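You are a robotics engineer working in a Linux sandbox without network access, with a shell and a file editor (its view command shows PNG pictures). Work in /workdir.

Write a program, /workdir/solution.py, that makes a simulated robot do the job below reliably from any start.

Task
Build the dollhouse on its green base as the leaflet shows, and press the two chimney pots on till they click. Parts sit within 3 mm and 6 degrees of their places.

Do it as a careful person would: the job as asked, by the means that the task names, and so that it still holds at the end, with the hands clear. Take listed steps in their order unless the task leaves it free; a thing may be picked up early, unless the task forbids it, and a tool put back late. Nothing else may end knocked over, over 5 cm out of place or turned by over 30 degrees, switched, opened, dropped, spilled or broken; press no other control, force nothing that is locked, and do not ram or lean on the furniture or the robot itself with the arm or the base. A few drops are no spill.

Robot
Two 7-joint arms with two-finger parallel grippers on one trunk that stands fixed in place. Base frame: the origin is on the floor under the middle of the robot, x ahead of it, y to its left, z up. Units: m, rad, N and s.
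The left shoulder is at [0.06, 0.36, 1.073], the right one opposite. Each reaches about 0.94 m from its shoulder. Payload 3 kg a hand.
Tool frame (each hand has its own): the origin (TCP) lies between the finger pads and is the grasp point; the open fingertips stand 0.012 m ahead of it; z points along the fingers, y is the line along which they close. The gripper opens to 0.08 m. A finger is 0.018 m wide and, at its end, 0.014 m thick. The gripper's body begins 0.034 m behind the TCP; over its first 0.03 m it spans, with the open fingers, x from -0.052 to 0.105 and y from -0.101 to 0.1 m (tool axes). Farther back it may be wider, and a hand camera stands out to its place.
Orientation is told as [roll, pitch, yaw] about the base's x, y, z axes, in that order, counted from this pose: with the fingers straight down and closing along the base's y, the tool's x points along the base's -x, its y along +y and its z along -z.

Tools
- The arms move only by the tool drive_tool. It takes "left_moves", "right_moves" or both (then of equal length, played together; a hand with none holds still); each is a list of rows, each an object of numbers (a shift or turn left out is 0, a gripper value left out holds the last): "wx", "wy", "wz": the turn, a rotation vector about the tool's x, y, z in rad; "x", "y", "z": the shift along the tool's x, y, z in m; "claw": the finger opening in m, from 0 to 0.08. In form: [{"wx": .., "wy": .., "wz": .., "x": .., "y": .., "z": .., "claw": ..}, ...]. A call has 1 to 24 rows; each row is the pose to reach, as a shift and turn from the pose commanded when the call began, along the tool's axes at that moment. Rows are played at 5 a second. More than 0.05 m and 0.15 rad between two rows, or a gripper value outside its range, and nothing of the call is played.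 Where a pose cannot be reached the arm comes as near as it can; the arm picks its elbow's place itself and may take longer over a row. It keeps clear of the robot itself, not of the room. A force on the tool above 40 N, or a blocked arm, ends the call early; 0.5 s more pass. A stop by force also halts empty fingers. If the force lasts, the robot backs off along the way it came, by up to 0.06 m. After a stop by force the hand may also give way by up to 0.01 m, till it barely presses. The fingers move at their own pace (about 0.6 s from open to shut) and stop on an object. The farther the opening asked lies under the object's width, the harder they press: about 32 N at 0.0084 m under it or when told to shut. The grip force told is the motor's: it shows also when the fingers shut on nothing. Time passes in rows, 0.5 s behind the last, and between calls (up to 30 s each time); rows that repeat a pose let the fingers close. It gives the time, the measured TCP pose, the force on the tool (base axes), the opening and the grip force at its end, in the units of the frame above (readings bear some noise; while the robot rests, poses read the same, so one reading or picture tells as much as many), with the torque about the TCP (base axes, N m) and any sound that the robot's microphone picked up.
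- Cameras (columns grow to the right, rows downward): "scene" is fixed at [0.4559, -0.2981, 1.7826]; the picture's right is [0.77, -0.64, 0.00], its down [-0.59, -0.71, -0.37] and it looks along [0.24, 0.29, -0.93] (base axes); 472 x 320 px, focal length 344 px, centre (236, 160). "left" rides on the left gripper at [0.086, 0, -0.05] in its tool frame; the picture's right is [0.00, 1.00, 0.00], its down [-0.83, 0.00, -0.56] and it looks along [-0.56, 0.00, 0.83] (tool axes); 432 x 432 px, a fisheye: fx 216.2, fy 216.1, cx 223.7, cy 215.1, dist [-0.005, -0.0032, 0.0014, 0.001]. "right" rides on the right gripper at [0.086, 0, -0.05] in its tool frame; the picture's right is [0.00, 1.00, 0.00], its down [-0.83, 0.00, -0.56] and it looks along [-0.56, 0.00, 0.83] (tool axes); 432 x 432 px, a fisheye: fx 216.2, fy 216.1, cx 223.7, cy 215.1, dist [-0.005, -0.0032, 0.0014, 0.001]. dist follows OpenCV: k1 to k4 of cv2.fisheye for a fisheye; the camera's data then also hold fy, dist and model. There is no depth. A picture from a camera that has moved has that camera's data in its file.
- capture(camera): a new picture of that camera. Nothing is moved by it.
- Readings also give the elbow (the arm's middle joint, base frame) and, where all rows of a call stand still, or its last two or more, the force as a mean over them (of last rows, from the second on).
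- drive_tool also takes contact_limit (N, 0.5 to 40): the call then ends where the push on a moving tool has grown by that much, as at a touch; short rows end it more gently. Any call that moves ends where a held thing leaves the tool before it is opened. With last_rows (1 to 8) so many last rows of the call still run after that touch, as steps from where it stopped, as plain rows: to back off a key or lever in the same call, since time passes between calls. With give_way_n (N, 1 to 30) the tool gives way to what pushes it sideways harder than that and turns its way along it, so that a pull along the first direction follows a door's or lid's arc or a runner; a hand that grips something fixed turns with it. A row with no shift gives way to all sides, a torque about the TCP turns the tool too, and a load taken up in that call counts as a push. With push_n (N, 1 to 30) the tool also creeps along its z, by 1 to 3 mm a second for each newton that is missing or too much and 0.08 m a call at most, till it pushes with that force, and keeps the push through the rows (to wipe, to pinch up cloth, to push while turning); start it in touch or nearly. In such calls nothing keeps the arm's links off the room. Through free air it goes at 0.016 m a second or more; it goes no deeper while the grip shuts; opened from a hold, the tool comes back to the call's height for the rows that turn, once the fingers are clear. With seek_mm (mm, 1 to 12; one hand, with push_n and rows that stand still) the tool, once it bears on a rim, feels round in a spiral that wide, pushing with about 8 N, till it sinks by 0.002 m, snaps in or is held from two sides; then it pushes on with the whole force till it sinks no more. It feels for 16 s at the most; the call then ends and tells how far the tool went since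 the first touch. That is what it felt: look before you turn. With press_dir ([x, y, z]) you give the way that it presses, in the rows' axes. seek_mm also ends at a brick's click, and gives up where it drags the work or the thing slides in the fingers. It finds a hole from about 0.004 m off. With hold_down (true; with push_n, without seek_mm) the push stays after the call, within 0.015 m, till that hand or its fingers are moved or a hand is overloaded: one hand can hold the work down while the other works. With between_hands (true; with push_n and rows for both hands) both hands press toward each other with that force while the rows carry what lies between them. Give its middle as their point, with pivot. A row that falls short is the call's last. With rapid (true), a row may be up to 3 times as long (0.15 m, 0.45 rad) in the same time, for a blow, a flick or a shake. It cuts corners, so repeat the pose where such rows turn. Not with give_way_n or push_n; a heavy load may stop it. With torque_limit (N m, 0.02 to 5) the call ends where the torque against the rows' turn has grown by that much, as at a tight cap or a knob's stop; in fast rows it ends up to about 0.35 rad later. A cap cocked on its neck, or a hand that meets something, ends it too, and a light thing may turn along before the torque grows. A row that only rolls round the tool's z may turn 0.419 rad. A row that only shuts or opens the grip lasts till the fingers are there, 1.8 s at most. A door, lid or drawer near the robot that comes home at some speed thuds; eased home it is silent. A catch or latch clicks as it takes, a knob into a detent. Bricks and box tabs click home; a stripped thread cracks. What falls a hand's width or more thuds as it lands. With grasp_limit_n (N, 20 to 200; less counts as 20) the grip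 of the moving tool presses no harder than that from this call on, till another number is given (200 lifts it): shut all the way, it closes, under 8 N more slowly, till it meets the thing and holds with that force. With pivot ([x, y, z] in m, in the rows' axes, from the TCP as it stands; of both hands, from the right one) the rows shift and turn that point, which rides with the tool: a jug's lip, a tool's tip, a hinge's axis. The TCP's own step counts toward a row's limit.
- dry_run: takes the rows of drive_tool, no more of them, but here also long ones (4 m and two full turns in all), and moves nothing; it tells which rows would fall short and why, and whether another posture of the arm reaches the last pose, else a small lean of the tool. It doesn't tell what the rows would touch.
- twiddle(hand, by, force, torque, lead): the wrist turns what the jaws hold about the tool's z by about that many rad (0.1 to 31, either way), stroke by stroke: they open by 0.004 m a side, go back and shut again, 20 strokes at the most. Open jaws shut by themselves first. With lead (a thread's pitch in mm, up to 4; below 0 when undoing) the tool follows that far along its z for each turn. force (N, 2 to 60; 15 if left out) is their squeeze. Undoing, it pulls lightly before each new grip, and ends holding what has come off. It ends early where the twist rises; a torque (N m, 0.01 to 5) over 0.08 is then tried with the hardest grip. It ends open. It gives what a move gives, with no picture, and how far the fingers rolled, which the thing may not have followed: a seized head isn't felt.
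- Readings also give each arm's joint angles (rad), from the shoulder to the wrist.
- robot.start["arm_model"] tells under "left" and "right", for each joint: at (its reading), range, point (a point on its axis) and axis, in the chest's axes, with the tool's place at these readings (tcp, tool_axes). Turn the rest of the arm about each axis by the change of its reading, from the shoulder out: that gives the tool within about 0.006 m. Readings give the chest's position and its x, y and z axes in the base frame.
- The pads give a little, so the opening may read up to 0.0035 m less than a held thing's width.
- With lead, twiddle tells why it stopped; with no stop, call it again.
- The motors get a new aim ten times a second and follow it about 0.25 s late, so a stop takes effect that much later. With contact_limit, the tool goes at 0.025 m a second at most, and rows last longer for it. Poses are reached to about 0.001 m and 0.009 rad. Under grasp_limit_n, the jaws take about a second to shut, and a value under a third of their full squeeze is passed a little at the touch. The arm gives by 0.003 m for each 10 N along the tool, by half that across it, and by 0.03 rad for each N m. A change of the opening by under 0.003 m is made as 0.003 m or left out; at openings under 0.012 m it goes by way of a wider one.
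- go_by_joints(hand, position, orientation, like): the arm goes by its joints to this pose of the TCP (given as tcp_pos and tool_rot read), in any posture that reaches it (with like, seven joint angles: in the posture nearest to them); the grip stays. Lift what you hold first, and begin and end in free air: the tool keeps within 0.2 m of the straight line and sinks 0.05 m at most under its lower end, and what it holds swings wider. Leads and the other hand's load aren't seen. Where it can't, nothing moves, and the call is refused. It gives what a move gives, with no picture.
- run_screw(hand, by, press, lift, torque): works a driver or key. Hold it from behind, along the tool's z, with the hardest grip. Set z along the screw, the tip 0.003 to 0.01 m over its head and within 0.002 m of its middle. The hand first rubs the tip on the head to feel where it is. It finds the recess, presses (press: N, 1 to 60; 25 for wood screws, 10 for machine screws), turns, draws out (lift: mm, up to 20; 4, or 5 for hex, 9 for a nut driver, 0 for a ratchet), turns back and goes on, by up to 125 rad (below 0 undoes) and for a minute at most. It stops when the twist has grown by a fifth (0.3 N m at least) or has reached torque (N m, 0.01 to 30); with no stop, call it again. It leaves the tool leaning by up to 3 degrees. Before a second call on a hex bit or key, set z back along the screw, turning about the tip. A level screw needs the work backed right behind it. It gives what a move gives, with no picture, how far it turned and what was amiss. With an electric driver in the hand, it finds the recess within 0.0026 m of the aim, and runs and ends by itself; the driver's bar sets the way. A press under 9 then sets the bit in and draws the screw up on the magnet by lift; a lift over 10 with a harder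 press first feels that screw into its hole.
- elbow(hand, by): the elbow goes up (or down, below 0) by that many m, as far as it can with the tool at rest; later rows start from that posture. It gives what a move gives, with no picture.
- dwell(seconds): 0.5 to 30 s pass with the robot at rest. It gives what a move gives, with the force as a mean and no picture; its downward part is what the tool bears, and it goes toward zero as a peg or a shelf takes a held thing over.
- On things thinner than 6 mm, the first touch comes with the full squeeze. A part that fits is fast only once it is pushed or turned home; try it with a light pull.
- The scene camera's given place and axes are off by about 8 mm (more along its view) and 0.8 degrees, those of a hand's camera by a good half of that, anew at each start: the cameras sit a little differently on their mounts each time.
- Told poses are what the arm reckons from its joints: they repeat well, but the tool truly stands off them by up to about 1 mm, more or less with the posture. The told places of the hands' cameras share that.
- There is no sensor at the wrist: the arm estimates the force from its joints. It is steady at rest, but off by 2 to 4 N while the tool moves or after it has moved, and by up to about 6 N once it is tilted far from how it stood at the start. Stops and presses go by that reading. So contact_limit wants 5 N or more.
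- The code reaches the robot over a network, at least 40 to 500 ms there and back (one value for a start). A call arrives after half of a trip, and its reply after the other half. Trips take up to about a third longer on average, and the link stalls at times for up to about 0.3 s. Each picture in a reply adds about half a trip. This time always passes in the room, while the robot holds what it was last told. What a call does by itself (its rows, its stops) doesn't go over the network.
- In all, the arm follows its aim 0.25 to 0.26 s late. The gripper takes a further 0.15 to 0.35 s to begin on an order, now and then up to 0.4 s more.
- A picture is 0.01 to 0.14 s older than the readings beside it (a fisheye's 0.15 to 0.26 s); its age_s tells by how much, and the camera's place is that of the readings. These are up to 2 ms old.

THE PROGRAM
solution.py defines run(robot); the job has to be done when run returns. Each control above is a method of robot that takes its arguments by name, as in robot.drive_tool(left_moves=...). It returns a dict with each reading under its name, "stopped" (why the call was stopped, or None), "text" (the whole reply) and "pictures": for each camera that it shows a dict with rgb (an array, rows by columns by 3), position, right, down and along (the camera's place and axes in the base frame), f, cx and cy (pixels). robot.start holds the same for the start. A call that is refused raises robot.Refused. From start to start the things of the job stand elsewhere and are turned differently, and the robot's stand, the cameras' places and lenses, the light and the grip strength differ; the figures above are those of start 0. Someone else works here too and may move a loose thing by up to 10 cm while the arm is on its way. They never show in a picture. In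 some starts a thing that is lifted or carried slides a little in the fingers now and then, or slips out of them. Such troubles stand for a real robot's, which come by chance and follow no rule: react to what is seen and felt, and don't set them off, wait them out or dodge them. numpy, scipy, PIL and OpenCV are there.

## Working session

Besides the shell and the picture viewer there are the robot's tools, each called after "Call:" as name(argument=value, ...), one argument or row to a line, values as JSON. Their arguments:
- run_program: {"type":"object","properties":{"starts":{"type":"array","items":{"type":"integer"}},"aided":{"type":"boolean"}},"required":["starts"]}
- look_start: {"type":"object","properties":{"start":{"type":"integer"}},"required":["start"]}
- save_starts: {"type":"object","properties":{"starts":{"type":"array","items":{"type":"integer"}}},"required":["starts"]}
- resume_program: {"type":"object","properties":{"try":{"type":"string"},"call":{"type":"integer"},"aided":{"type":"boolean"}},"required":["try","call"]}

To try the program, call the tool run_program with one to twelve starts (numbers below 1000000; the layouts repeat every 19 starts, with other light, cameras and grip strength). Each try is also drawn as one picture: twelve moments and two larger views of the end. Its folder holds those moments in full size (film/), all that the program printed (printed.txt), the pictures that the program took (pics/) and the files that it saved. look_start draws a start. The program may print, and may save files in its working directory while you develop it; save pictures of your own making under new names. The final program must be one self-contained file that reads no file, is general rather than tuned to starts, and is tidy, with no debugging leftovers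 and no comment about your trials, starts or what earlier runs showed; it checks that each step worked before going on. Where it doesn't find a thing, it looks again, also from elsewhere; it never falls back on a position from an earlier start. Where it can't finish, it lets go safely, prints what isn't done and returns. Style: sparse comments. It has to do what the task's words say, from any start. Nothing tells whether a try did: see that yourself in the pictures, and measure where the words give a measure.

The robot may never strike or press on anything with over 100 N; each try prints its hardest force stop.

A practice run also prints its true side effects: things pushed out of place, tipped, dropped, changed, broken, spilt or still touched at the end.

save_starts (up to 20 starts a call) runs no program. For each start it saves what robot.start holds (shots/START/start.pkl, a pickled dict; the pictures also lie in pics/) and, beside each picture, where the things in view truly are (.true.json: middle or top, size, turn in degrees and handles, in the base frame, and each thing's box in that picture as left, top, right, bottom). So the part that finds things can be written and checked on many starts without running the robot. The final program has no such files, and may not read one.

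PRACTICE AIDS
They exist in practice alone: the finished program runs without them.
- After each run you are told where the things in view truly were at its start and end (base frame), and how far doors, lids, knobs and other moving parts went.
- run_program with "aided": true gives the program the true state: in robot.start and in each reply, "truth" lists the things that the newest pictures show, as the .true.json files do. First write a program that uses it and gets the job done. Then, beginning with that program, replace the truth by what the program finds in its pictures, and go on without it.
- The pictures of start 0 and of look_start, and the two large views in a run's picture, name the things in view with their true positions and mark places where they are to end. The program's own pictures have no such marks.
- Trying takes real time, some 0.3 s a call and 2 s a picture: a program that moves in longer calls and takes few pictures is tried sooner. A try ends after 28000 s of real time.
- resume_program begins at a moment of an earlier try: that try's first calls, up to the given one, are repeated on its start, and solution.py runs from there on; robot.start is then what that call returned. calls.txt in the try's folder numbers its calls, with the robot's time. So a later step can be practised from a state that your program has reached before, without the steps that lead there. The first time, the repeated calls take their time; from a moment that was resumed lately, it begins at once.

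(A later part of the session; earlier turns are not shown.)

```bash
cd /workdir; cat src/f_arm.py; cat src/g_task.py
```

```text
# ---------------------------------------------------------------- the arms

class Dropped(Exception):
    pass


def rows_for(start, path, **grip):
    return [dict(zip(('x', 'y', 'z', 'wx', 'wy', 'wz'), twist_between(start, T).tolist()), **grip) for T in path]


class Arm:
    def __init__(self, robot, side):
        self.robot, self.side = robot, side
        self.sign = 1 if side == 'left' else -1
        self.shoulder = np.array([0.06, 0.36 * self.sign, 1.073])
        self.easy_heading = 1.9 if side == 'left' else -1.6
        self.mount_error, self.tint = np.zeros(6), np.zeros(3)
        self.load, self.grasp, self.hold = None, None, Body('hold', None, carrier=self)
        self.clicked = self.short = False
        self.read(robot.start)
        self.easy_joints = self.joints

    def read(self, reply):
        position, angles, force, self.width, self.joints = (
            reply[f'{self.side}_{name}'] for name in ('tcp_pos', 'tool_rot', 'contact_force', 'width', 'joint angles'))
        self.T = frame(position, Rotation.from_euler('xyz', angles).as_matrix() @ DOWN)
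        self.force, self.text = np.array(force), reply.get('text', '')
        self.listen(reply)
        trace(self, reply)  # DEV

    def listen(self, reply):
        sounds = [line for line in reply.get('text', '').splitlines() if line.startswith('heard')]
        self.clicked |= any('snap' in sound or 'click' in sound for sound in sounds)

    def split(self, T):
        """A pose as place, heading and lean."""
        z = T[:3, 2]
        lean = unit(z[:2]) * np.arccos(np.clip(-z[2], -1, 1))
        heading = yaw_of(rot([-lean[1], lean[0], 0]) @ T[:3, :3])
        return np.r_[T[:3, 3], wrap(heading - self.easy_heading) + self.easy_heading, lean]

    def path(self, goals, speed):
        path, a = [], self.split(self.T)
        for b in map(self.split, goals):
            count = np.ceil(max(norm(b[:3] - a[:3]) / (speed / 5), norm(b[3:] - a[3:]) / min(speed, 0.11), 1))
            path += [within_reach(self, frame(c[:3], hand_axes(c[3], c[4:]))) for c in np.linspace(a, b, int(count) + 1)[1:]]
            a = b
        return path

    def can_follow(self, *goals):
        path = self.path(goals, 0.2)
        rows = rows_for(self.T, path[::-(len(path) // 24 + 1)][::-1])
        reply = self.robot.dry_run(**{f'{self.side}_moves': rows})
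        note('  dry', self.side, reply['text'][:150])  # DEV
        return 'would fall short' not in reply['text']

    def move(self, *goals, speed=0.2, claw=None, rest=1, **limits):
        """Goes through the goals in straight lines; False if it was stopped or fell short."""
        path, start, grip = self.path(goals, speed), self.T, {} if claw is None else {'claw': float(claw)}
        path += path[-1:] * rest
        for k in range(0, len(path), 24):
            piece = path[k:k + 24]
            stopped = self.drive(rows_for(start, piece, **grip), **limits)
            start = piece[-1]
            self.short = not stopped and 'out of reach' in self.text and not near_pose(self.T, start, 4 * MM, 0.04)
            if stopped or self.short:
                return False
        return True

    def drive(self, rows, **limits):
        reply = self.robot.drive_tool(**{f'{self.side}_moves': rows}, **limits)
        self.read(reply)
        if self.load and (self.width < self.grip_width - 4 * MM or 'left the tool' in str(reply['stopped'])):
            raise Dropped(self)
        return reply['stopped']

    def rise(self, by, **options):
        return self.move(shifted(self.T, by * UP), **options)

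    def set_fingers(self, opening):
        self.drive([{'claw': float(opening)}] * 4)

    def let_go(self):
        self.load = None
        self.set_fingers(self.grasp.opening)

    def unwind(self):
        """Brings the arm back to its usual posture, high above the table."""
        note('  UNWIND', self.joints)  # DEV
        self.rise(np.clip(1.1 - self.T[2, 3], 0.02, 0.15))
        for x, turn in ((0.6, 0), (0.66, 0), (0.55, 0.9), (0.66, -0.9)):
            goal = frame((x, 0.28 * self.sign, 1.1), hand_axes(self.easy_heading / 2 + turn))
            if abs(self.joints[4]) < 1.9 and self.move(goal):
                return
            with contextlib.suppress(self.robot.Refused):
                angles = Rotation.from_matrix(goal[:3, :3] @ DOWN).as_euler('xyz')
                self.read(self.robot.go_by_joints(hand=self.side, position=goal[:3, 3].tolist(),
                                                  orientation=angles.tolist(), like=list(self.easy_joints)))
                note('  BY JOINTS', x, self.joints)  # DEV

    def body(self):
        return Body('hand', hand_shape(self.width), self.T)

    def look(self):
        reply = self.robot.capture(camera=self.side)
        self.listen(reply)
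        trace(self, reply)  # DEV
        return View(reply['pictures'][self.side], self, self.body())

    def viewpoint(self, eye, heading, lean=(0, 0)):
        R = hand_axes(heading, lean)
        return frame(eye - R @ MOUNT[:3, 3], R)


# ---------------------------------------------------------------- building

SURVEY = [((0.60, 0.41), np.pi, 0), ((0.60, 0.25), np.pi, 0), ((0.58, 0.06), np.pi - 0.3, 0), ((0.70, 0.18), np.pi / 2, 0),
          ((0.74, 0.03), -0.3, 0.36), ((0.79, 0.23), 0, 0.4), ((0.80, 0.41), 0, 0.4)]
AROUND = [((0.05, 0), (0, 0.11), (-0.12, 0), (0, -0.11)), ((0.1, -0.16), (-0.1, -0.16), (-0.1, 0.16), (0.1, 0.16))]
SETTLED = (0.006, 0.006, 0.0007, 0.003, 0.003, 0.05)
SEATED = (0.002, 0.002, 0.002, 0.02, 0.02, 0.02)
SLIDES = np.array([1, 0, 1, 0, 1, 0])
NEW_HOLD, KNOWN_HOLD = (0.0015, 0.0005, 0.001, 0.004, 0.012, 0.005), (0.0004, 0.0005, 0.0003, 0.004, 0.002, 0.005)
SLID_HOLD = (0.006, 0.0005, 0.006, 0.004, 0.2, 0.005)
PROBES = 1.4 * MM * np.array([(0, 0), (0, 0), (0, 1), (0, -1), (1, 0), (-1, 0), (0, 2), (0, -2),
                              (1, 1), (-1, -1), (1, -1), (-1, 1), (2, 0), (-2, 0)])


def mm(x, y, z):
    return frame(np.array([x, y, z]) * MM)


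def root_of(body):
    return root_of(body.carrier) if body.carrier else body


def middle_of(body):
    return apply(body.T, body.shape.middle)


def levelled(body):
    return flat(*body.T[:2, 3], body.level, yaw_of(body.T))


def misfit(body, T):
    """How far the body's corners are from where pose T would put them."""
    return norm(apply(body.T, body.shape.corners) - apply(T, body.shape.corners), axis=1).max()


def between_pads(T):
    """What is left of a deviation in the tool's frame once the pads have centred the part."""
    return twisted(np.eye(4), twist_between(np.eye(4), T) * SLIDES)


def backed(T, by):
    return T @ frame((0, 0, -by))


class Step:
    """One of the parts goes to a seat on the base. It slides in by entry and is let go early by so much (mm)."""

    def __init__(self, arm, parts, seat, entry=8, early=0):
        self.arm, self.parts, self.seat = arm, parts, mm(*seat)
        self.entry, self.early = entry * MM, early * MM

    def free_parts(self):
        free = [part for part in self.parts if not part.seated]
        return [part for part in free if part.stray] or free


class Builder:
    def __init__(self, robot):
        self.robot = robot
        self.left, self.right = self.arms = left, right = Arm(robot, 'left'), Arm(robot, 'right')
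        self.scene = scene = Scene()
        self.base = scene.base
        near, middle, far = ([window] for window in scene.windows)
        ground = [Step(left, [scene.door_wall], (0, 46, 18)), Step(left, [scene.door], (-48, 46, 28), 64, 17),
                  Step(left, near, (48, 46, 48), 44, 17)]
        upper = [Step(left, [scene.window_wall], (0, 46, 97)), Step(left, far, (-48, 46, 127), 44, 17),
                 Step(left, middle, (48, 46, 127), 44, 17)]
        self.steps = [Step(right, [scene.stairs], (27, -2, 18))]
        for z, back in ((18, ground), (97, upper)):
            self.steps += back + [Step(left, scene.side_walls, (x, -4, z)) for x in (91, -91)]
            self.steps += [Step(left, scene.inner_walls, (0, -4, z)), Step(right, scene.floors, (0, 0, z + 70), 7)]
        self.steps += [Step(right, [scene.roof], (0, -4, 176))] + [Step(right, scene.pots, (x, -4, 233.3), 10) for x in (-68, 68)]

    def other(self, arm):
        return self.left if arm is self.right else self.right

    def build(self):
        if resume(self): self.survey = lambda: None  # DEV
        self.survey()
        while self.steps:
            checkpoint(self)  # DEV
            step = self.steps[0]
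            if step.parts[0].shape is DOOR_WALL and self.will_bar(self.scene.windows[0]):
                self.set_aside(self.scene.windows[0], 18)
            if step.early and not step.parts[0].stray and self.choose(step)[2] is NO_PLAN:
                self.set_aside(step.parts[0], 18 if step.seat[2, 3] < 0.097 else 97)
            self.carry_out(step)
            self.steps.pop(0)
        for arm in self.arms:
            self.park(arm)

    def carry_out(self, step):
        for _ in range(8):
            try:
                arm = self.fetch(step)
                if arm and self.place(step, arm):
                    return
            except Dropped as drop:
                self.recover(*drop.args)
        raise Trouble(f'the {step.parts[0].name} could not be set')

    def will_bar(self, window):
        """Whether the door wall, once it stands, will keep the hand from a window in the rack."""
        house = [Body('', step.parts[0].shape, self.base.T @ step.seat) for step in self.steps[:2]]
        return min(gap(apply(window.T @ grasp.pose, PALM), house) for grasp in grasps_for(WINDOW)[4:9]) < 6 * MM

    def set_aside(self, part, level):
        """Stands a door or window in the empty room, where the hand can take it at any lean."""
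        self.carry_out(Step(self.left, [part], (-48, -20, level + 4), 0))

    def give_up(self):
        """Sets down what the hands hold, where it was taken from if they can, and clears them."""
        for arm in self.arms:
            with contextlib.suppress(Trouble, Dropped, self.robot.Refused):
                if arm.load:
                    goal = arm.load.rest @ inv(arm.load.T) @ arm.T
                    if goal[2, 2] > -0.4 or strain(arm, goal) == np.inf:
                        goal = frame((0.64, 0.1 * arm.sign, TABLE), arm.T[:3, :3])
                    self.travel(arm, shifted(goal, (self.clear_height(arm, goal) - goal[2, 3]) * UP))
                    arm.move(shifted(goal, -0.02 * UP), speed=0.025, contact_limit=8)
                    arm.let_go()
                arm.load = None
                arm.rise(0.05, speed=0.05)
                self.park(arm)

    # ---- getting about

    def clear_height(self, arm, T):
        """The TCP's height at which hand and load, turned as in pose T, pass over all that is near."""
        points, margin = apply(T, HULL), 0.032 if arm.load else 0.022
        if arm.load:
            points = np.vstack([points, apply(T @ inv(arm.T) @ arm.load.T, arm.load.shape.points)])
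        lift = TABLE + 0.105 - points[:, 2].min()
        for body in self.scene.world:
            corners = apply(body.T, body.shape.corners)
            near = ((points > corners.min(0) - 0.035) & (points < corners.max(0) + 0.035))[:, :2].all(1)
            if body is not arm.load and near.any():
                lift = max(lift, corners[:, 2].max() + margin - points[near, 2].min())
        return T[2, 3] + lift

    def route(self, arm, goal):
        """Straight up, across no higher than need be, and straight down."""
        way = [arm.T] + arm.path([frame((*goal[:2, 3], arm.T[2, 3]), goal[:3, :3])], 0.17)
        need = np.pad([self.clear_height(arm, T) for T in way], 1, 'edge')
        need = np.maximum.reduce([need[:-2], need[1:-1], need[2:], np.linspace(arm.T[2, 3], goal[2, 3], len(way))])
        need = np.minimum(np.maximum.accumulate(need), np.maximum.accumulate(need[::-1])[::-1])
        way = [shifted(T, (z - T[2, 3]) * UP) for T, z in zip(way, need)]
        return way[:1] + way + way[-1:] + [goal]

    def travel(self, arm, goal, claw=None):
        for _ in range(3):
            arrived = arm.move(*self.route(arm, goal), claw=claw, rest=2)
            if not arrived and not arm.short:
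                raise Trouble(f'the {arm.side} hand met something on its way')
            if arrived and abs(arm.joints[4]) < 2.4:
                return
            arm.unwind()
        raise Trouble(f'the {arm.side} hand cannot reach its place')

    def park(self, arm):
        goal = frame((0.62 if arm.load else 0.48, 0.40 * arm.sign, 1.0), hand_axes(0.6 * arm.sign))
        if norm(arm.T[:3, 3] - goal[:3, 3]) > 0.02:
            self.travel(arm, goal)

    # ---- looking

    def survey(self):
        views = []
        for aside in ((0, 0, 0), (0.02, 0.07, -0.04)):
            for arm in self.arms:
                self.park(self.other(arm)) if views else None
                for (x, y), heading, lean in SURVEY:
                    heading, eye = heading * arm.sign, np.add((x, y, 1.03), aside) * [1, arm.sign, 1]
                    self.travel(arm, arm.viewpoint(eye, heading, lean * np.array([np.cos(heading), np.sin(heading)])), 0.08)
                    views.append(arm.look())
                    record('survey', views[-1], self)  # DEV
                balance(arm, [view for view in views if view.arm is arm])
            missing = self.scene.read_survey(views)
            if not missing:
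                return
        raise Trouble('not found: ' + ', '.join(missing))

    def observe(self, arm, body, hold=KNOWN_HOLD):
        """Fits a thing, and the hand's load, to a new picture; gives the view if the thing is still there."""
        view, before, world = arm.look(), body.T, self.scene.world + [self.other(arm).body()]
        record('pre ' + body.name, view, self)  # DEV
        free = Free(body, SEATED) if body.stray else Free(body, SETTLED, levelled(body))
        share, _ = support(fit([view], [free], world, (5, 2.5, 1.3), self.scene.marks(body)))
        there = share > 0.42 and misfit(body, before) < 6 * MM
        DEV['txt'] = ['see', body.name, '%.2f/%d' % (share, _), fmt(twist_between(before, body.T))]  # DEV
        if not there:
            body.T = before
        if arm.load:
            self.fit_load(arm, view, hold)
        record('post', view, self)  # DEV
        note(*DEV['txt'])  # DEV
        return view if there else None

    def fit_load(self, arm, view, spread):
        """Follows the load in the fingers, also where it has slid down or swung."""
        hold, world = arm.hold, self.scene.world
        known = arm.T @ between_pads(hold.local)
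        share, _ = support(fit([view], [Free(hold, spread, known)], world, (5, 2.5, 1.3), [arm.load]))
        DEV['txt'] += ['held %.2f/%d' % (share, _), fmt(twist_between(np.eye(4), arm.hold.local))]  # DEV
        if share < (0.66 if spread is NEW_HOLD else 0.5):
            steady = hold.T
            seeds = [shifted(known, -down * UP) @ frame(R=rot((0, swing, 0)))
< truncated lines 322-325 >
...), arm.hold.local))]  # DEV

    def look_around(self, spot, offsets):
        """Pictures of a spot from above, set off along and across the nearer free arm."""
        arm = min(self.arms, key=lambda a: norm(spot - a.shoulder) + bool(a.load))
        self.park(self.other(arm))
        out, views = unit((spot - arm.shoulder) * [1, 1, 0]), []
        for along, across in offsets:
            goal = outlook(arm, spot, spot + along * out + across * np.cross(UP, out) + 0.22 * UP)
            self.travel(arm, shifted(goal, max(self.clear_height(arm, goal) - goal[2, 3], 0) * UP), 0.08)
            views.append(arm.look())
            record('around', views[-1], self)  # DEV
        return views

    def search(self, body, spot):
        """Looks for a thing that has been moved or has fallen."""
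        (x, y, _), views = spot, []
        is_part = any(body in step.parts for step in self.steps)
        for offsets in AROUND:
            views += self.look_around(spot, offsets)
            if not (body.stray or body.carrier) and self.scene.find(body, views, ((x - 0.22, x + 0.22), (y - 0.22, y + 0.22)), least=0.55):
                note('  found', body.name, 'moved by', np.round((body.T[:2, 3] - [x, y]) / MM))  # DEV
                return
            if is_part and track_down(body, views, self.scene.world, spot[:2]):
                body.hand_to(None)
                body.stray = True
                return
        raise Trouble(f'the {body.name} is not to be found')

    def recover(self, arm):
        part, arm.load = arm.load, None
        note('DROP', (self.scene.loose + self.scene.riders).index(part), part.name, 'hand', arm.T[:3, 3].round(3), 'rest', apply(part.rest, part.shape.middle).round(3))  # DEV
        fall = middle_of(part)
        below = [apply(b.T, b.shape.corners)[:, 2].max() for b in self.scene.world
                 if b is not part and norm(middle_of(b)[:2] - fall[:2]) < b.shape.radius]
        part.carrier, part.local, part.stray = None, part.rest, True
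        arm.rise(0.04, speed=0.05)
        self.search(part, np.r_[fall[:2], max([TABLE + 0.03] + below)])

    # ---- picking

    def goal_of(self, step):
        return shifted(self.base.T @ step.seat, step.early * UP)

    def choose(self, step):
        """The arm and the part to go on with, and a grasp that serves from there to the seat."""
        options = []
        for k, part in enumerate(step.free_parts()):
            for arm in self.arms if part.stray else [step.arm]:
                plan = plan_grasp(arm, part, self.goal_of(step), self.scene.world)
                order = 100 * part.T[0, 3] if part.shape is FLOOR else 3 * k
                options.append((plan.cost + order + 5 * (arm is not step.arm), arm, part, plan))
        return min(options, key=lambda o: o[0])[1:]

    def fetch(self, step):
        """Gets a part into a hand that can set it; gives that arm, or None after a miss."""
        arm, part, plan = self.choose(step)
        if plan is not NO_PLAN:
            return arm if self.pick(arm, part, plan) else None
        ends = {arm: endings(arm, part, self.goal_of(step), self.scene.world) for arm in self.arms}

        def last_handover(giver, grasp, hold):
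            return plan_handover(giver, hold, grasp.opening, self.other(giver), ends[self.other(giver)])

        plans = {arm: plan_pinch(arm, part, self.scene.world, lambda *held: min(last_handover(arm, *held).cost, 25))
                 for arm in self.arms}
        arm = min(plans, key=lambda arm: plans[arm].cost)
        if plans[arm] is NO_PLAN:
            raise Trouble(f'no grasp on the {part.name} is in reach')
        if not self.pick(arm, part, plans[arm]):
            return None
        for _ in range(3):
            taker, held = self.other(arm), inv(part.T) @ arm.T
            last = plan = last_handover(arm, arm.grasp, held)
            if last is NO_PLAN:
                plan = plan_handover(arm, held, arm.grasp.opening, taker, pinches(part.shape, 30, (0,)),
                                     lambda *held: last_handover(taker, *held).cost)
            if plan is NO_PLAN:
                break
            self.hand_over(arm, taker, plan)
            if plan is last:
                return taker
            arm = taker
        raise Trouble(f'the {part.name} cannot be turned upright')

    def pick(self, arm, part, plan):
        self.park(self.other(arm))
        root, pose = root_of(part), part.T @ plan.hold
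        note('==', part.name, arm.side, 'lean %.0f cost %.1f' % (np.degrees(np.arccos(-pose[2, 2])), plan.cost))  # DEV
        self.travel(arm, shifted(pose, np.clip(self.clear_height(arm, pose) - pose[2, 3], 0.05, 0.11) * UP), plan.grasp.opening)
        if not self.observe(arm, root):
            self.search(root, middle_of(root))
            return False
        pose = part.T @ plan.hold
        arm.move(shifted(pose, (arm.T[2, 3] - pose[2, 3] - 0.01) * UP), rest=0)
        arm.move(pose, speed=0.025, contact_limit=8)
        there = self.observe(arm, root) or part.stray
        if there and near_pose(arm.T, pose, 4 * MM, 0.05) and self.grip(arm, part, plan):
            part.rest = part.T
            if arm.rise(0.025, speed=0.03, rest=0):
                return True
            arm.move(pose, speed=0.025, contact_limit=8)
            arm.let_go()
            part.hand_to(None)
            part.stray = True
        note('  MISS', bool(there), fmt(twist_between(pose, arm.T)))  # DEV
        arm.set_fingers(plan.grasp.opening)
        arm.rise(0.06, speed=0.05)
        lost = part if there or part.stray else root
        self.search(lost, middle_of(lost))
        return False

    def grip(self, arm, part, plan):
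        """Shuts the fingers; if they feel the part's width, the part rides with the hand from then on."""
        arm.set_fingers(0)
        note('  grip %.1f' % (arm.width / MM), fmt(twist_between(arm.T, part.T @ plan.hold)))  # DEV
        if not -3.5 * MM < arm.width - plan.grasp.width < 2 * MM:
            return False
        arm.hold.local = between_pads(inv(arm.T) @ part.T @ plan.hold)
        part.carrier, part.local = arm.hold, inv(plan.grasp.pose)
        arm.load, arm.grasp, arm.grip_width = part, plan.grasp, arm.width
        return True

    def hand_over(self, giver, taker, plan):
        part, held = giver.load, inv(giver.load.T) @ giver.T
        note('  HANDOVER to', taker.side, 'cost %.1f' % plan.cost, plan.hold[:3, 3].round(3), plan.hold[:3, 2].round(2))  # DEV

        def way_in(arm, pose):
            return shifted(pose, (0, 0.25 * arm.sign, 0.04)), backed(pose, 0.11), backed(pose, 0.06)

        self.travel(giver, frame(MEETING, hand_axes(giver.split(giver.T)[3])))
        for cost, T in meetings(giver, held, taker, plan.hold)[:12]:
            if cost < np.inf and giver.can_follow(T @ held) and taker.can_follow(*way_in(taker, T @ plan.hold), T @ plan.hold):
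                break
        else:
            raise Trouble(f'the hands cannot meet over the {part.name}')
        self.travel(giver, T @ held)
        view = giver.look()
        record('giver', view, self)  # DEV
        self.fit_load(giver, view, NEW_HOLD)
        note(*DEV['txt'][-4:])  # DEV
        taker.move(*way_in(taker, part.T @ plan.hold), claw=plan.grasp.opening, speed=0.15, rest=2)
        for _ in range(3):
            self.observe(taker, part)
            taker.move(backed(part.T @ plan.hold, 0.04), part.T @ plan.hold, speed=0.025, contact_limit=8)
            self.observe(taker, part)
            if near_pose(taker.T, part.T @ plan.hold, 5 * MM, 0.1) and self.grip(taker, part, plan):
                giver.let_go()
                giver.move(*way_in(giver, giver.T)[::-1], speed=0.1)
                self.park(giver)
                return
            taker.set_fingers(plan.grasp.opening)
            taker.move(backed(taker.T, 0.05), speed=0.05, rest=2)
        taker.move(*way_in(taker, taker.T)[::-1], speed=0.1)
        self.park(taker)
        raise Trouble(f'the {part.name} could not be handed over')

    # ---- placing

    def hand_pose(self, arm, seat, offset=(0, 0, 0)):
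        """The hand's pose that puts its load at the seat, with an offset in the house's axes."""
        return self.base.T @ frame(offset) @ seat @ inv(arm.hold.local @ arm.load.local)

    def offsets(self, part, seat):
        """Where the part's lower corners are, counted from their seated places in the house's axes."""
        low, high = part.shape.low, part.shape.high
        corners = [(x, y, low[2]) for x in (low[0], high[0]) for y in (low[1], high[1])]
        return apply(inv(self.base.T) @ part.T, corners) - apply(seat, corners)

    def place(self, step, arm):
        """Sets the load in its seat and lets go; False if it has not stayed there."""
        part = arm.load
        seat = inv(self.base.T) @ facing(arm, part.shape, self.base.T @ step.seat)
        self.bring(step, arm, seat)
        self.insert(step, arm, seat)
        if part.shape is STAIRS:
            self.slide_base(arm)
        arm.let_go()
        part.carrier, part.local, part.stray = self.base, seat, False
        arm.rise(0.05, speed=0.05, rest=2)
        if not self.sits(step, arm, part, seat):
            part.hand_to(None)
            part.stray = True
            return not step.entry
        part.seated = step.entry > 0
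        part.local = seat if part.seated else flat(*part.local[:2, 3], seat[2, 3], yaw_of(part.local))
        return True

    def bring(self, step, arm, seat):
        """Brings the load to just above its seat, after a look at both from higher up."""
        shape = arm.load.shape
        aside = np.array([0, -3 * MM * (shape in (SIDE_WALL, INNER_WALL)), 0])
        for _ in range(4):
            goal = self.hand_pose(arm, seat)
            above = max(self.clear_height(arm, goal) - goal[2, 3], step.entry + 0.025)
            vantage = 0.07 * (UP - np.r_[unit(arm.grasp.pose[:2, 0]), 0]) if shape in (FLOOR, ROOF) else above * UP
            self.travel(arm, self.hand_pose(arm, seat, vantage))
            if not self.observe(arm, self.base, NEW_HOLD):
                self.search(self.base, middle_of(self.base))
                self.park(self.other(arm))
                continue
            arm.move(self.hand_pose(arm, seat, aside + (above - 0.008) * UP), speed=0.1)
            if arm.move(self.hand_pose(arm, seat, aside + (step.entry + 9 * MM) * UP), speed=0.025, contact_limit=8):
                return
            note('  TOUCH on the way down')  # DEV
        raise Trouble(f'the way down is barred for the {arm.load.name}')

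    def insert(self, step, arm, seat):
        part = arm.load
        for k, probe in enumerate(PROBES):
            probe = np.r_[probe, 0]
            self.align(arm, seat, probe + (step.entry + 3 * MM) * UP, NEW_HOLD if k else KNOWN_HOLD)
            arm.clicked = False
            arm.move(self.hand_pose(arm, seat, probe + (step.early - 1 * MM) * UP), speed=0.01, contact_limit=8)
            height = self.offsets(part, seat)[:, 2].mean() - step.early
            note('  height %.1f' % (height / MM), arm.force)  # DEV
            if part.shape is POT:
                if height < 7 * MM and self.press(arm, 32):
                    return
            elif height < 5 * MM:
                if height > 2.2 * MM:
                    self.press(arm, 14)
                return
            arm.move(self.hand_pose(arm, seat, probe + (step.entry + 6 * MM) * UP), speed=0.03)
        raise Trouble(f'the {part.name} does not go in')

    def align(self, arm, seat, offset, hold):
        for _ in range(4):
            goal = self.hand_pose(arm, seat, offset)
            arm.move(shifted(goal, 6 * MM * UP), goal, speed=0.03, rest=2)
            self.observe(arm, self.base, hold)
            note('  off', fmt(twist_between(self.base.T @ seat, arm.load.T)))  # DEV
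            if norm((self.offsets(arm.load, seat) - offset)[:, :2], axis=1).max() < 0.7 * MM:
                return
            hold = KNOWN_HOLD

    def press(self, arm, force):
        """Pushes straight down, harder step by step, and eases off again; True at a click."""
        depth = 0
        while not arm.clicked and arm.force[2] < force and depth < 0.03:
            arm.rise(-3 * MM, speed=0.01)
            depth += 3 * MM
            note('  press', arm.clicked, arm.force)  # DEV
        if depth > 3 * MM:
            arm.rise(depth - 3 * MM, speed=0.03)
        return arm.clicked

    def slide_base(self, arm):
        """Draws the base by the staircase to where both arms can work on all of the house."""
        hold = inv(self.base.T) @ arm.T
        path = plan_site(self.left, self.right, self.base, [b for b in self.scene.world if b is not arm.load])
        arm.move(*[T @ hold for T in path[2:-1:2] + path[-2:]], speed=0.03)
        note('  slide', len(path), fmt(twist_between(self.base.T, path[-1])), arm.force)  # DEV
        self.base.T = arm.T @ inv(hold)

    def sits(self, step, arm, part, seat):
        """Looks whether a part that was let go is in its seat, and taps it home if it stands proud."""
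        world, middle = self.scene.world, frame(part.shape.middle)

        def is_home():
            return near_pose(part.local @ middle, seat @ middle, 2.7 * MM, 0.08)

        view = self.observe(arm, self.base)
        share, _ = support(fit([view], [Free(part, SEATED)], world)) if view else (0, 0)
        note('  check %.2f' % share, fmt(twist_between(seat, part.local)))  # DEV
        if share > 0.5 and is_home():
            return True
        for _ in range(3):
            part.local = seat
            views = self.look_around(middle_of(part), AROUND[0])
            fit(views, [Free(self.base, SETTLED, levelled(self.base))], world, seen=self.scene.marks(self.base))
            share, _ = support(fit(views, [Free(part, SEATED)], world))
            if not (share > 0.6 and is_home() or track_down(part, views, world, middle_of(part)[:2])):
                raise Trouble(f'the {part.name} is not to be seen in its place')
            off = twist_between(seat @ middle, part.local @ middle)
            note('  RECHECK %.2f' % share, fmt(off))  # DEV
            if is_home() or norm(off[:2]) > 4 * MM or norm(off[3:]) > 0.2 or not step.entry:
                return is_home()
            pose = part.T @ arm.grasp.pose
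            self.park(self.other(arm))
            self.travel(arm, shifted(pose, 0.05 * UP), 0)
            arm.move(shifted(pose, -off[2] * UP), speed=0.02, contact_limit=15)
            arm.rise(0.04, speed=0.05)
        return False


def run(robot):
    builder = Builder(robot)
    if TEST: return TEST(builder)  # DEV
    try:
        builder.build()
        print('The dollhouse is built and both pots have clicked.')
    except (Trouble, Dropped, robot.Refused) as trouble:
        note('END', repr(trouble))  # DEV
        builder.give_up()
        print(f'Stopped: {trouble}. Not done:', ', '.join(step.parts[0].name for step in builder.steps))
```

```bash
cd /workdir; cat src/a_geometry.py src/b_parts.py; sed -n 196,214p src/g_task.py
```

```text
"""Builds the dollhouse from the leaflet with two arms and their hand cameras."""
import collections
import contextlib
import functools
import itertools

import cv2
import numpy as np
from scipy.spatial import ConvexHull, cKDTree
from scipy.spatial.transform import Rotation

MM = 0.001
UP = np.array([0.0, 0.0, 1.0])
TABLE = 0.72
inv = np.linalg.inv
norm = np.linalg.norm


# ---------------------------------------------------------------- geometry

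def rot(vector):
    return cv2.Rodrigues(np.array(vector, float))[0]


def rotvec(R):
    return Rotation.from_matrix(R).as_rotvec()


def frame(p=(0, 0, 0), R=np.eye(3)):
    T = np.eye(4)
    T[:3, :3], T[:3, 3] = R, p
    return T


def flat(x, y, z, yaw=0.0):
    return frame((x, y, z), rot(yaw * UP))


def twisted(T, twist):
    return T @ frame(twist[:3], rot(twist[3:]))


def twist_between(A, B):
    D = inv(A) @ B
    return np.r_[D[:3, 3], rotvec(D[:3, :3])]


def shifted(T, by):
    return frame(by) @ T


def near_pose(A, B, shift, turn):
    twist = twist_between(A, B)
    return norm(twist[:3]) < shift and norm(twist[3:]) < turn


def apply(T, points):
    return np.asarray(points) @ T[:3, :3].T + T[:3, 3]


def yaw_of(T):
    return np.arctan2(T[1, 0], T[0, 0])


def wrap(angle):
    return (angle + np.pi) % (2 * np.pi) - np.pi


def unit(v):
    return v / np.maximum(norm(v, axis=-1, keepdims=True), 1e-12)


class Solid:
    """A convex piece of one colour, from corners in mm."""

    def __init__(self, colour, corners):
        self.colour, self.corners = colour, np.array(corners, float) * MM
        faces = ConvexHull(self.corners).equations
        self.planes = faces[np.unique(faces.round(6) + 0.0, axis=0, return_index=True)[1]]

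    def edges(self, spacing=2.5 * MM):
        on = abs(self.corners @ self.planes[:, :3].T + self.planes[:, 3]) < 1e-7
        for i, j in itertools.combinations(range(len(self.planes)), 2):
            ends = self.corners[on[:, i] & on[:, j]]
            if len(ends) == 2:
                n = max(1, int(norm(ends[1] - ends[0]) / spacing))
                for k in (np.arange(n) + 0.5) / n:
                    yield np.r_[ends[0] + k * (ends[1] - ends[0]), unit(ends[1] - ends[0]),
                                self.planes[i, :3], self.planes[j, :3]]


def box(colour, xs, ys, zs):
    return Solid(colour, list(itertools.product(xs, ys, zs)))


def lathe(colour, x, y, profile, sides=12):
    turns = 2 * np.pi * np.arange(sides) / sides
    return Solid(colour, [(x + r * np.cos(t), y + r * np.sin(t), z) for r, z in profile for t in turns])


class Shape:
    """Solids and round holes (x, y, z of the rim, radius; mm), with points along their edges."""

    def __init__(self, solids, holes=()):
        self.solids = solids
        self.colours = np.array([COLOUR[s.colour] for s in solids])
        self.planes = np.vstack([s.planes for s in solids])
        self.first = np.cumsum([0] + [len(s.planes) for s in solids[:-1]])
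        self.corners = np.vstack([s.corners for s in solids])
        self.low, self.high = self.corners.min(0), self.corners.max(0)
        self.middle = (self.low + self.high) / 2
        self.radius = norm(self.corners - self.middle, axis=1).max()
        rows = [np.r_[e, k, 0] for k, s in enumerate(solids) for e in s.edges()]
        for (x, y, z, r), t in itertools.product(np.array(holes) * MM, np.arange(8) * np.pi / 4):
            out = np.array([np.cos(t), np.sin(t), 0])
            point = np.array([x, y, z]) + r * out
            owner = self.depths(point[None] - 1e-4 * UP)[0].argmin()
            rows.append(np.r_[point, np.cross(UP, out), UP, -out, owner, 1])
        rows = np.array(rows)
        self.points, self.tangents, self.face_a, self.face_b = np.split(rows[:, :12], 4, axis=1)
        self.owner, self.is_hole = rows[:, 12].astype(int), rows[:, 13] > 0

    def depths(self, points):
        return np.maximum.reduceat(points @ self.planes[:, :3].T + self.planes[:, 3], self.first, axis=1)

    def distance(self, points):
        return self.depths(points).min(1)

    def cast(self, origin, rays):
        """Range, solid and face normal of the first hit of each ray."""
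        slope = rays @ self.planes[:, :3].T
        slope[slope == 0] = 1e-12
        t = -(self.planes[:, :3] @ origin + self.planes[:, 3]) / slope
        entries = np.where(slope < 0, t, -np.inf)
        enter = np.maximum.reduceat(entries, self.first, axis=1)
        leave = np.minimum.reduceat(np.where(slope > 0, t, np.inf), self.first, axis=1)
        enter = np.where((enter < leave) & (enter > 0), enter, np.inf)
        reach = enter.min(1)
        return reach, enter.argmin(1), self.planes[(entries == reach[:, None]).argmax(1), :3]


class Body:
    """A shape at a pose, which is relative to the carrier if it has one."""

    def __init__(self, name, shape, local=np.eye(4), carrier=None):
        self.name, self.shape, self.local, self.carrier = name, shape, local, carrier
        self.seated, self.stray, self.rest = False, False, None

    @property
    def T(self):
        return self.carrier.T @ self.local if self.carrier else self.local

    @T.setter
    def T(self, T):
        self.local = inv(self.carrier.T) @ T if self.carrier else T

    def hand_to(self, carrier):
        T, self.carrier = self.T, carrier
        self.T = T

    def rides_on(self, other):
        return self is other or (isinstance(self.carrier, Body) and self.carrier.rides_on(other))

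    def distance(self, points):
        return self.shape.distance(apply(inv(self.T), points))


# ---------------------------------------------------------------- the parts, in mm
# x runs along the house's width, y toward its back; z = 0 is the face that a part rests on.

# log(R/G), log(B/G) and log(G) in shade and in light, and the spread of the two ratios
PALETTE = {
    'other': ((0.25, -0.31, 3.7), (0.22, -0.23, 4.7), (0.04, 0.045)),
    'brown': ((0.41, -0.44, 3.0), (0.32, -0.36, 4.25), (0.05, 0.06)),
    'green': ((-0.15, -0.52, 3.8), (-0.19, -0.51, 4.95), (0.06, 0.08)),
    'wood': ((0.27, -0.52, 4.35), (0.19, -0.37, 5.2), (0.04, 0.06)),
    'yellow': ((0.15, -0.48, 3.9), (0.12, -0.43, 5.2), (0.04, 0.09)),
    'blue': ((-0.06, -0.06, 3.7), (-0.21, 0.13, 5.0), (0.07, 0.09)),
    'pink': ((0.49, -0.08, 3.5), (0.41, -0.02, 4.8), (0.05, 0.06)),
    'white': ((0.10, -0.16, 4.55), (0.07, -0.11, 5.35), (0.04, 0.055)),
    'glass': ((-0.06, -0.09, 4.2), (-0.15, -0.03, 5.0), (0.05, 0.05)),
    'red': ((0.94, -0.39, 3.1), (0.85, -0.20, 4.2), (0.10, 0.10)),
    'slate': ((-0.03, -0.01, 3.4), (-0.08, 0.12, 4.8), (0.05, 0.07)),
    'brick': ((0.54, -0.36, 3.7), (0.50, -0.34, 4.6), (0.06, 0.08)),
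    'clay': ((0.60, -0.66, 3.7), (0.47, -0.45, 4.7), (0.06, 0.11)),
}
NAMES = list(PALETTE)
COLOUR = {name: k for k, name in enumerate(NAMES)}
BASE_GREEN = np.array([-0.18, -0.51, 4.75])
SIDES = (-1, 1)


def peg(x, y, z, length):
    return lathe('wood', x, y, [(2.7, z), (2.7, z + length - np.sign(length) * 2.5), (1.4, z + length)], 10)


def prism(colour, half_length, outline):
    return Solid(colour, [(s * half_length, y, z) for s in SIDES for y, z in outline])


def long_wall(left_sill, right_sill):
    spans = [(-95, -66.5, 70), (-66.5, -29.5, left_sill), (-29.5, 29.5, 70), (29.5, 66.5, right_sill), (66.5, 95, 70)]
    return Shape([box('pink', (a, b), (-4, 4), (0, top)) for a, b, top in spans]
                 + [peg(-75, 0, 0, -8), peg(75, 0, 0, -8), peg(0, 0, 70, 7)])


def short_wall(colour, spans):
    return Shape([box(colour, (-4, 4), (a, b), (low, 70)) for a, b, low in spans]
                 + [peg(0, -30, 0, -8), peg(0, 30, 0, -8), peg(0, 0, 70, 7)])


def insert(height, panes, panel=()):
    """A door or window: two flanges on a core, with the panes and panel painted on them."""
    paint = [('glass', (a * s, b * s), zs, 7.6) for a, b, zs in panes for s in SIDES] + list(panel)
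    return Shape([box('white', (-22, 22), (5 * s, 7.5 * s), (-4, height)) for s in SIDES]
                 + [box('white', (-17.6, 17.6), (-5, 5), (0, height))]
                 + [box(colour, xs, (7 * s, y * s), zs) for colour, xs, zs, y in paint for s in SIDES])


WALL_HOLES = [(x, y) for x in (-91, 0, 91) for y in (-34, 26)] + [(-75, 46), (75, 46)]
TOP_HOLES = [(-91, -4), (0, -4), (91, -4), (0, 46)]
BASE = Shape([box('green', (-110, 110), (-65, 65), (0, 18))],
             [(x, y, 18, 3.1) for x, y in WALL_HOLES + [(27, -22), (27, 14)]])
FLOOR = Shape([box('wood', (-100, 12.3), (-54, 54), (0, 9)), box('wood', (42, 100), (-54, 54), (0, 9)),
               box('wood', (12.3, 42), (-54, -17.7), (0, 9)), box('wood', (12.3, 42), (31.8, 54), (0, 9))],
              [(x, y, 9, 3.1) for x, y in WALL_HOLES + TOP_HOLES])
DOOR_WALL, WINDOW_WALL = long_wall(10, 30), long_wall(30, 30)
SIDE_WALL = short_wall('yellow', [(-45, 45, 0)])
INNER_WALL = short_wall('blue', [(-45, -13, 0), (-13, 13, 50), (13, 45, 0)])
WINDOW = insert(40, [(1.5, 18, (0, 16.5)), (1.5, 18, (19.5, 36))])
DOOR = insert(60, [(2, 14, (30.5, 52))], [('red', (-18, 18), (0, 56), 7.55)])
STAIRS = Shape([box('red', (-13, 13), (9 * k - 31.5, 9 * k - 22.5), (0, 9.86 * (k + 1))) for k in range(7)]
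               + [peg(0, -20, 0, -8), peg(0, 16, 0, -8)])
ROOF = Shape([prism('slate', 106, [(0, 47.5), (58.5 * s, 3.3), (56.5 * s, 0.7), (0, 43.4)]) for s in SIDES]
             + [prism('pink', 100, [(-54, 0), (54, 0), (0, 41)]), box('slate', (-30, 30), (-4, 4), (40, 62))]
             + [box('brick', (57 * s, 79 * s), (-11, 11), (35, 57.3)) for s in SIDES]
             + [peg(68 * s, 0, 57.3, 10) for s in SIDES])
POT = Shape([lathe('clay', 0, 0, profile, 20) for profile in
             ([(8.2, 0), (8.2, 8)], [(7.5, 8), (6.5, 21)], [(8.2, 21), (8.2, 24.5)])], [(0, 0, 24.5, 5.1)])
LONG_RACK = Shape([box('brown', (-140, 140), (-85, 69), (-14, 0))])
SHORT_RACK = Shape([box('brown', (-109, 109), (-52, 52), (-14, 0))])
STAIR_HOLDER = Shape([box('brown', (-23, 23), (-43, 43), (-14, 0))])


def symmetries(shape):
    count = 24 if shape is POT else 1 if shape in (STAIRS, DOOR_WALL, FLOOR) else 2
    return [flat(0, 0, 0, 2 * np.pi * k / count) for k in range(count)]


        note(*DEV['txt'])  # DEV
        return view if there else None

    def fit_load(self, arm, view, spread):
        """Follows the load in the fingers, also where it has slid down or swung."""
        hold, world = arm.hold, self.scene.world
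        known = arm.T @ between_pads(hold.local)
        share, _ = support(fit([view], [Free(hold, spread, known)], world, (5, 2.5, 1.3), [arm.load]))
        DEV['txt'] += ['held %.2f/%d' % (share, _), fmt(twist_between(np.eye(4), arm.hold.local))]  # DEV
        if share < (0.66 if spread is NEW_HOLD else 0.5):
            steady = hold.T
            seeds = [shifted(known, -down * UP) @ frame(R=rot((0, swing, 0)))
                     for down in np.arange(0, 0.026, 0.006) for swing in (0, -0.25, 0.25, -0.5, 0.5)]
            if best_fit([view], Free(hold, SLID_HOLD), seeds, world, (8, 4, 2, 1.3), [arm.load]) < share + 0.11:
                hold.T = steady
            else: DEV['txt'] += ['SLID %.2f/%d' % support(fit([view], [Free(hold, SLID_HOLD)], world, (1.3,), [arm.load])), fmt(twist_between(np.eye(4), arm.hold.local))]  # DEV

    def look_around(self, spot, offsets):
        """Pictures of a spot from above, set off along and across the nearer free arm."""
```

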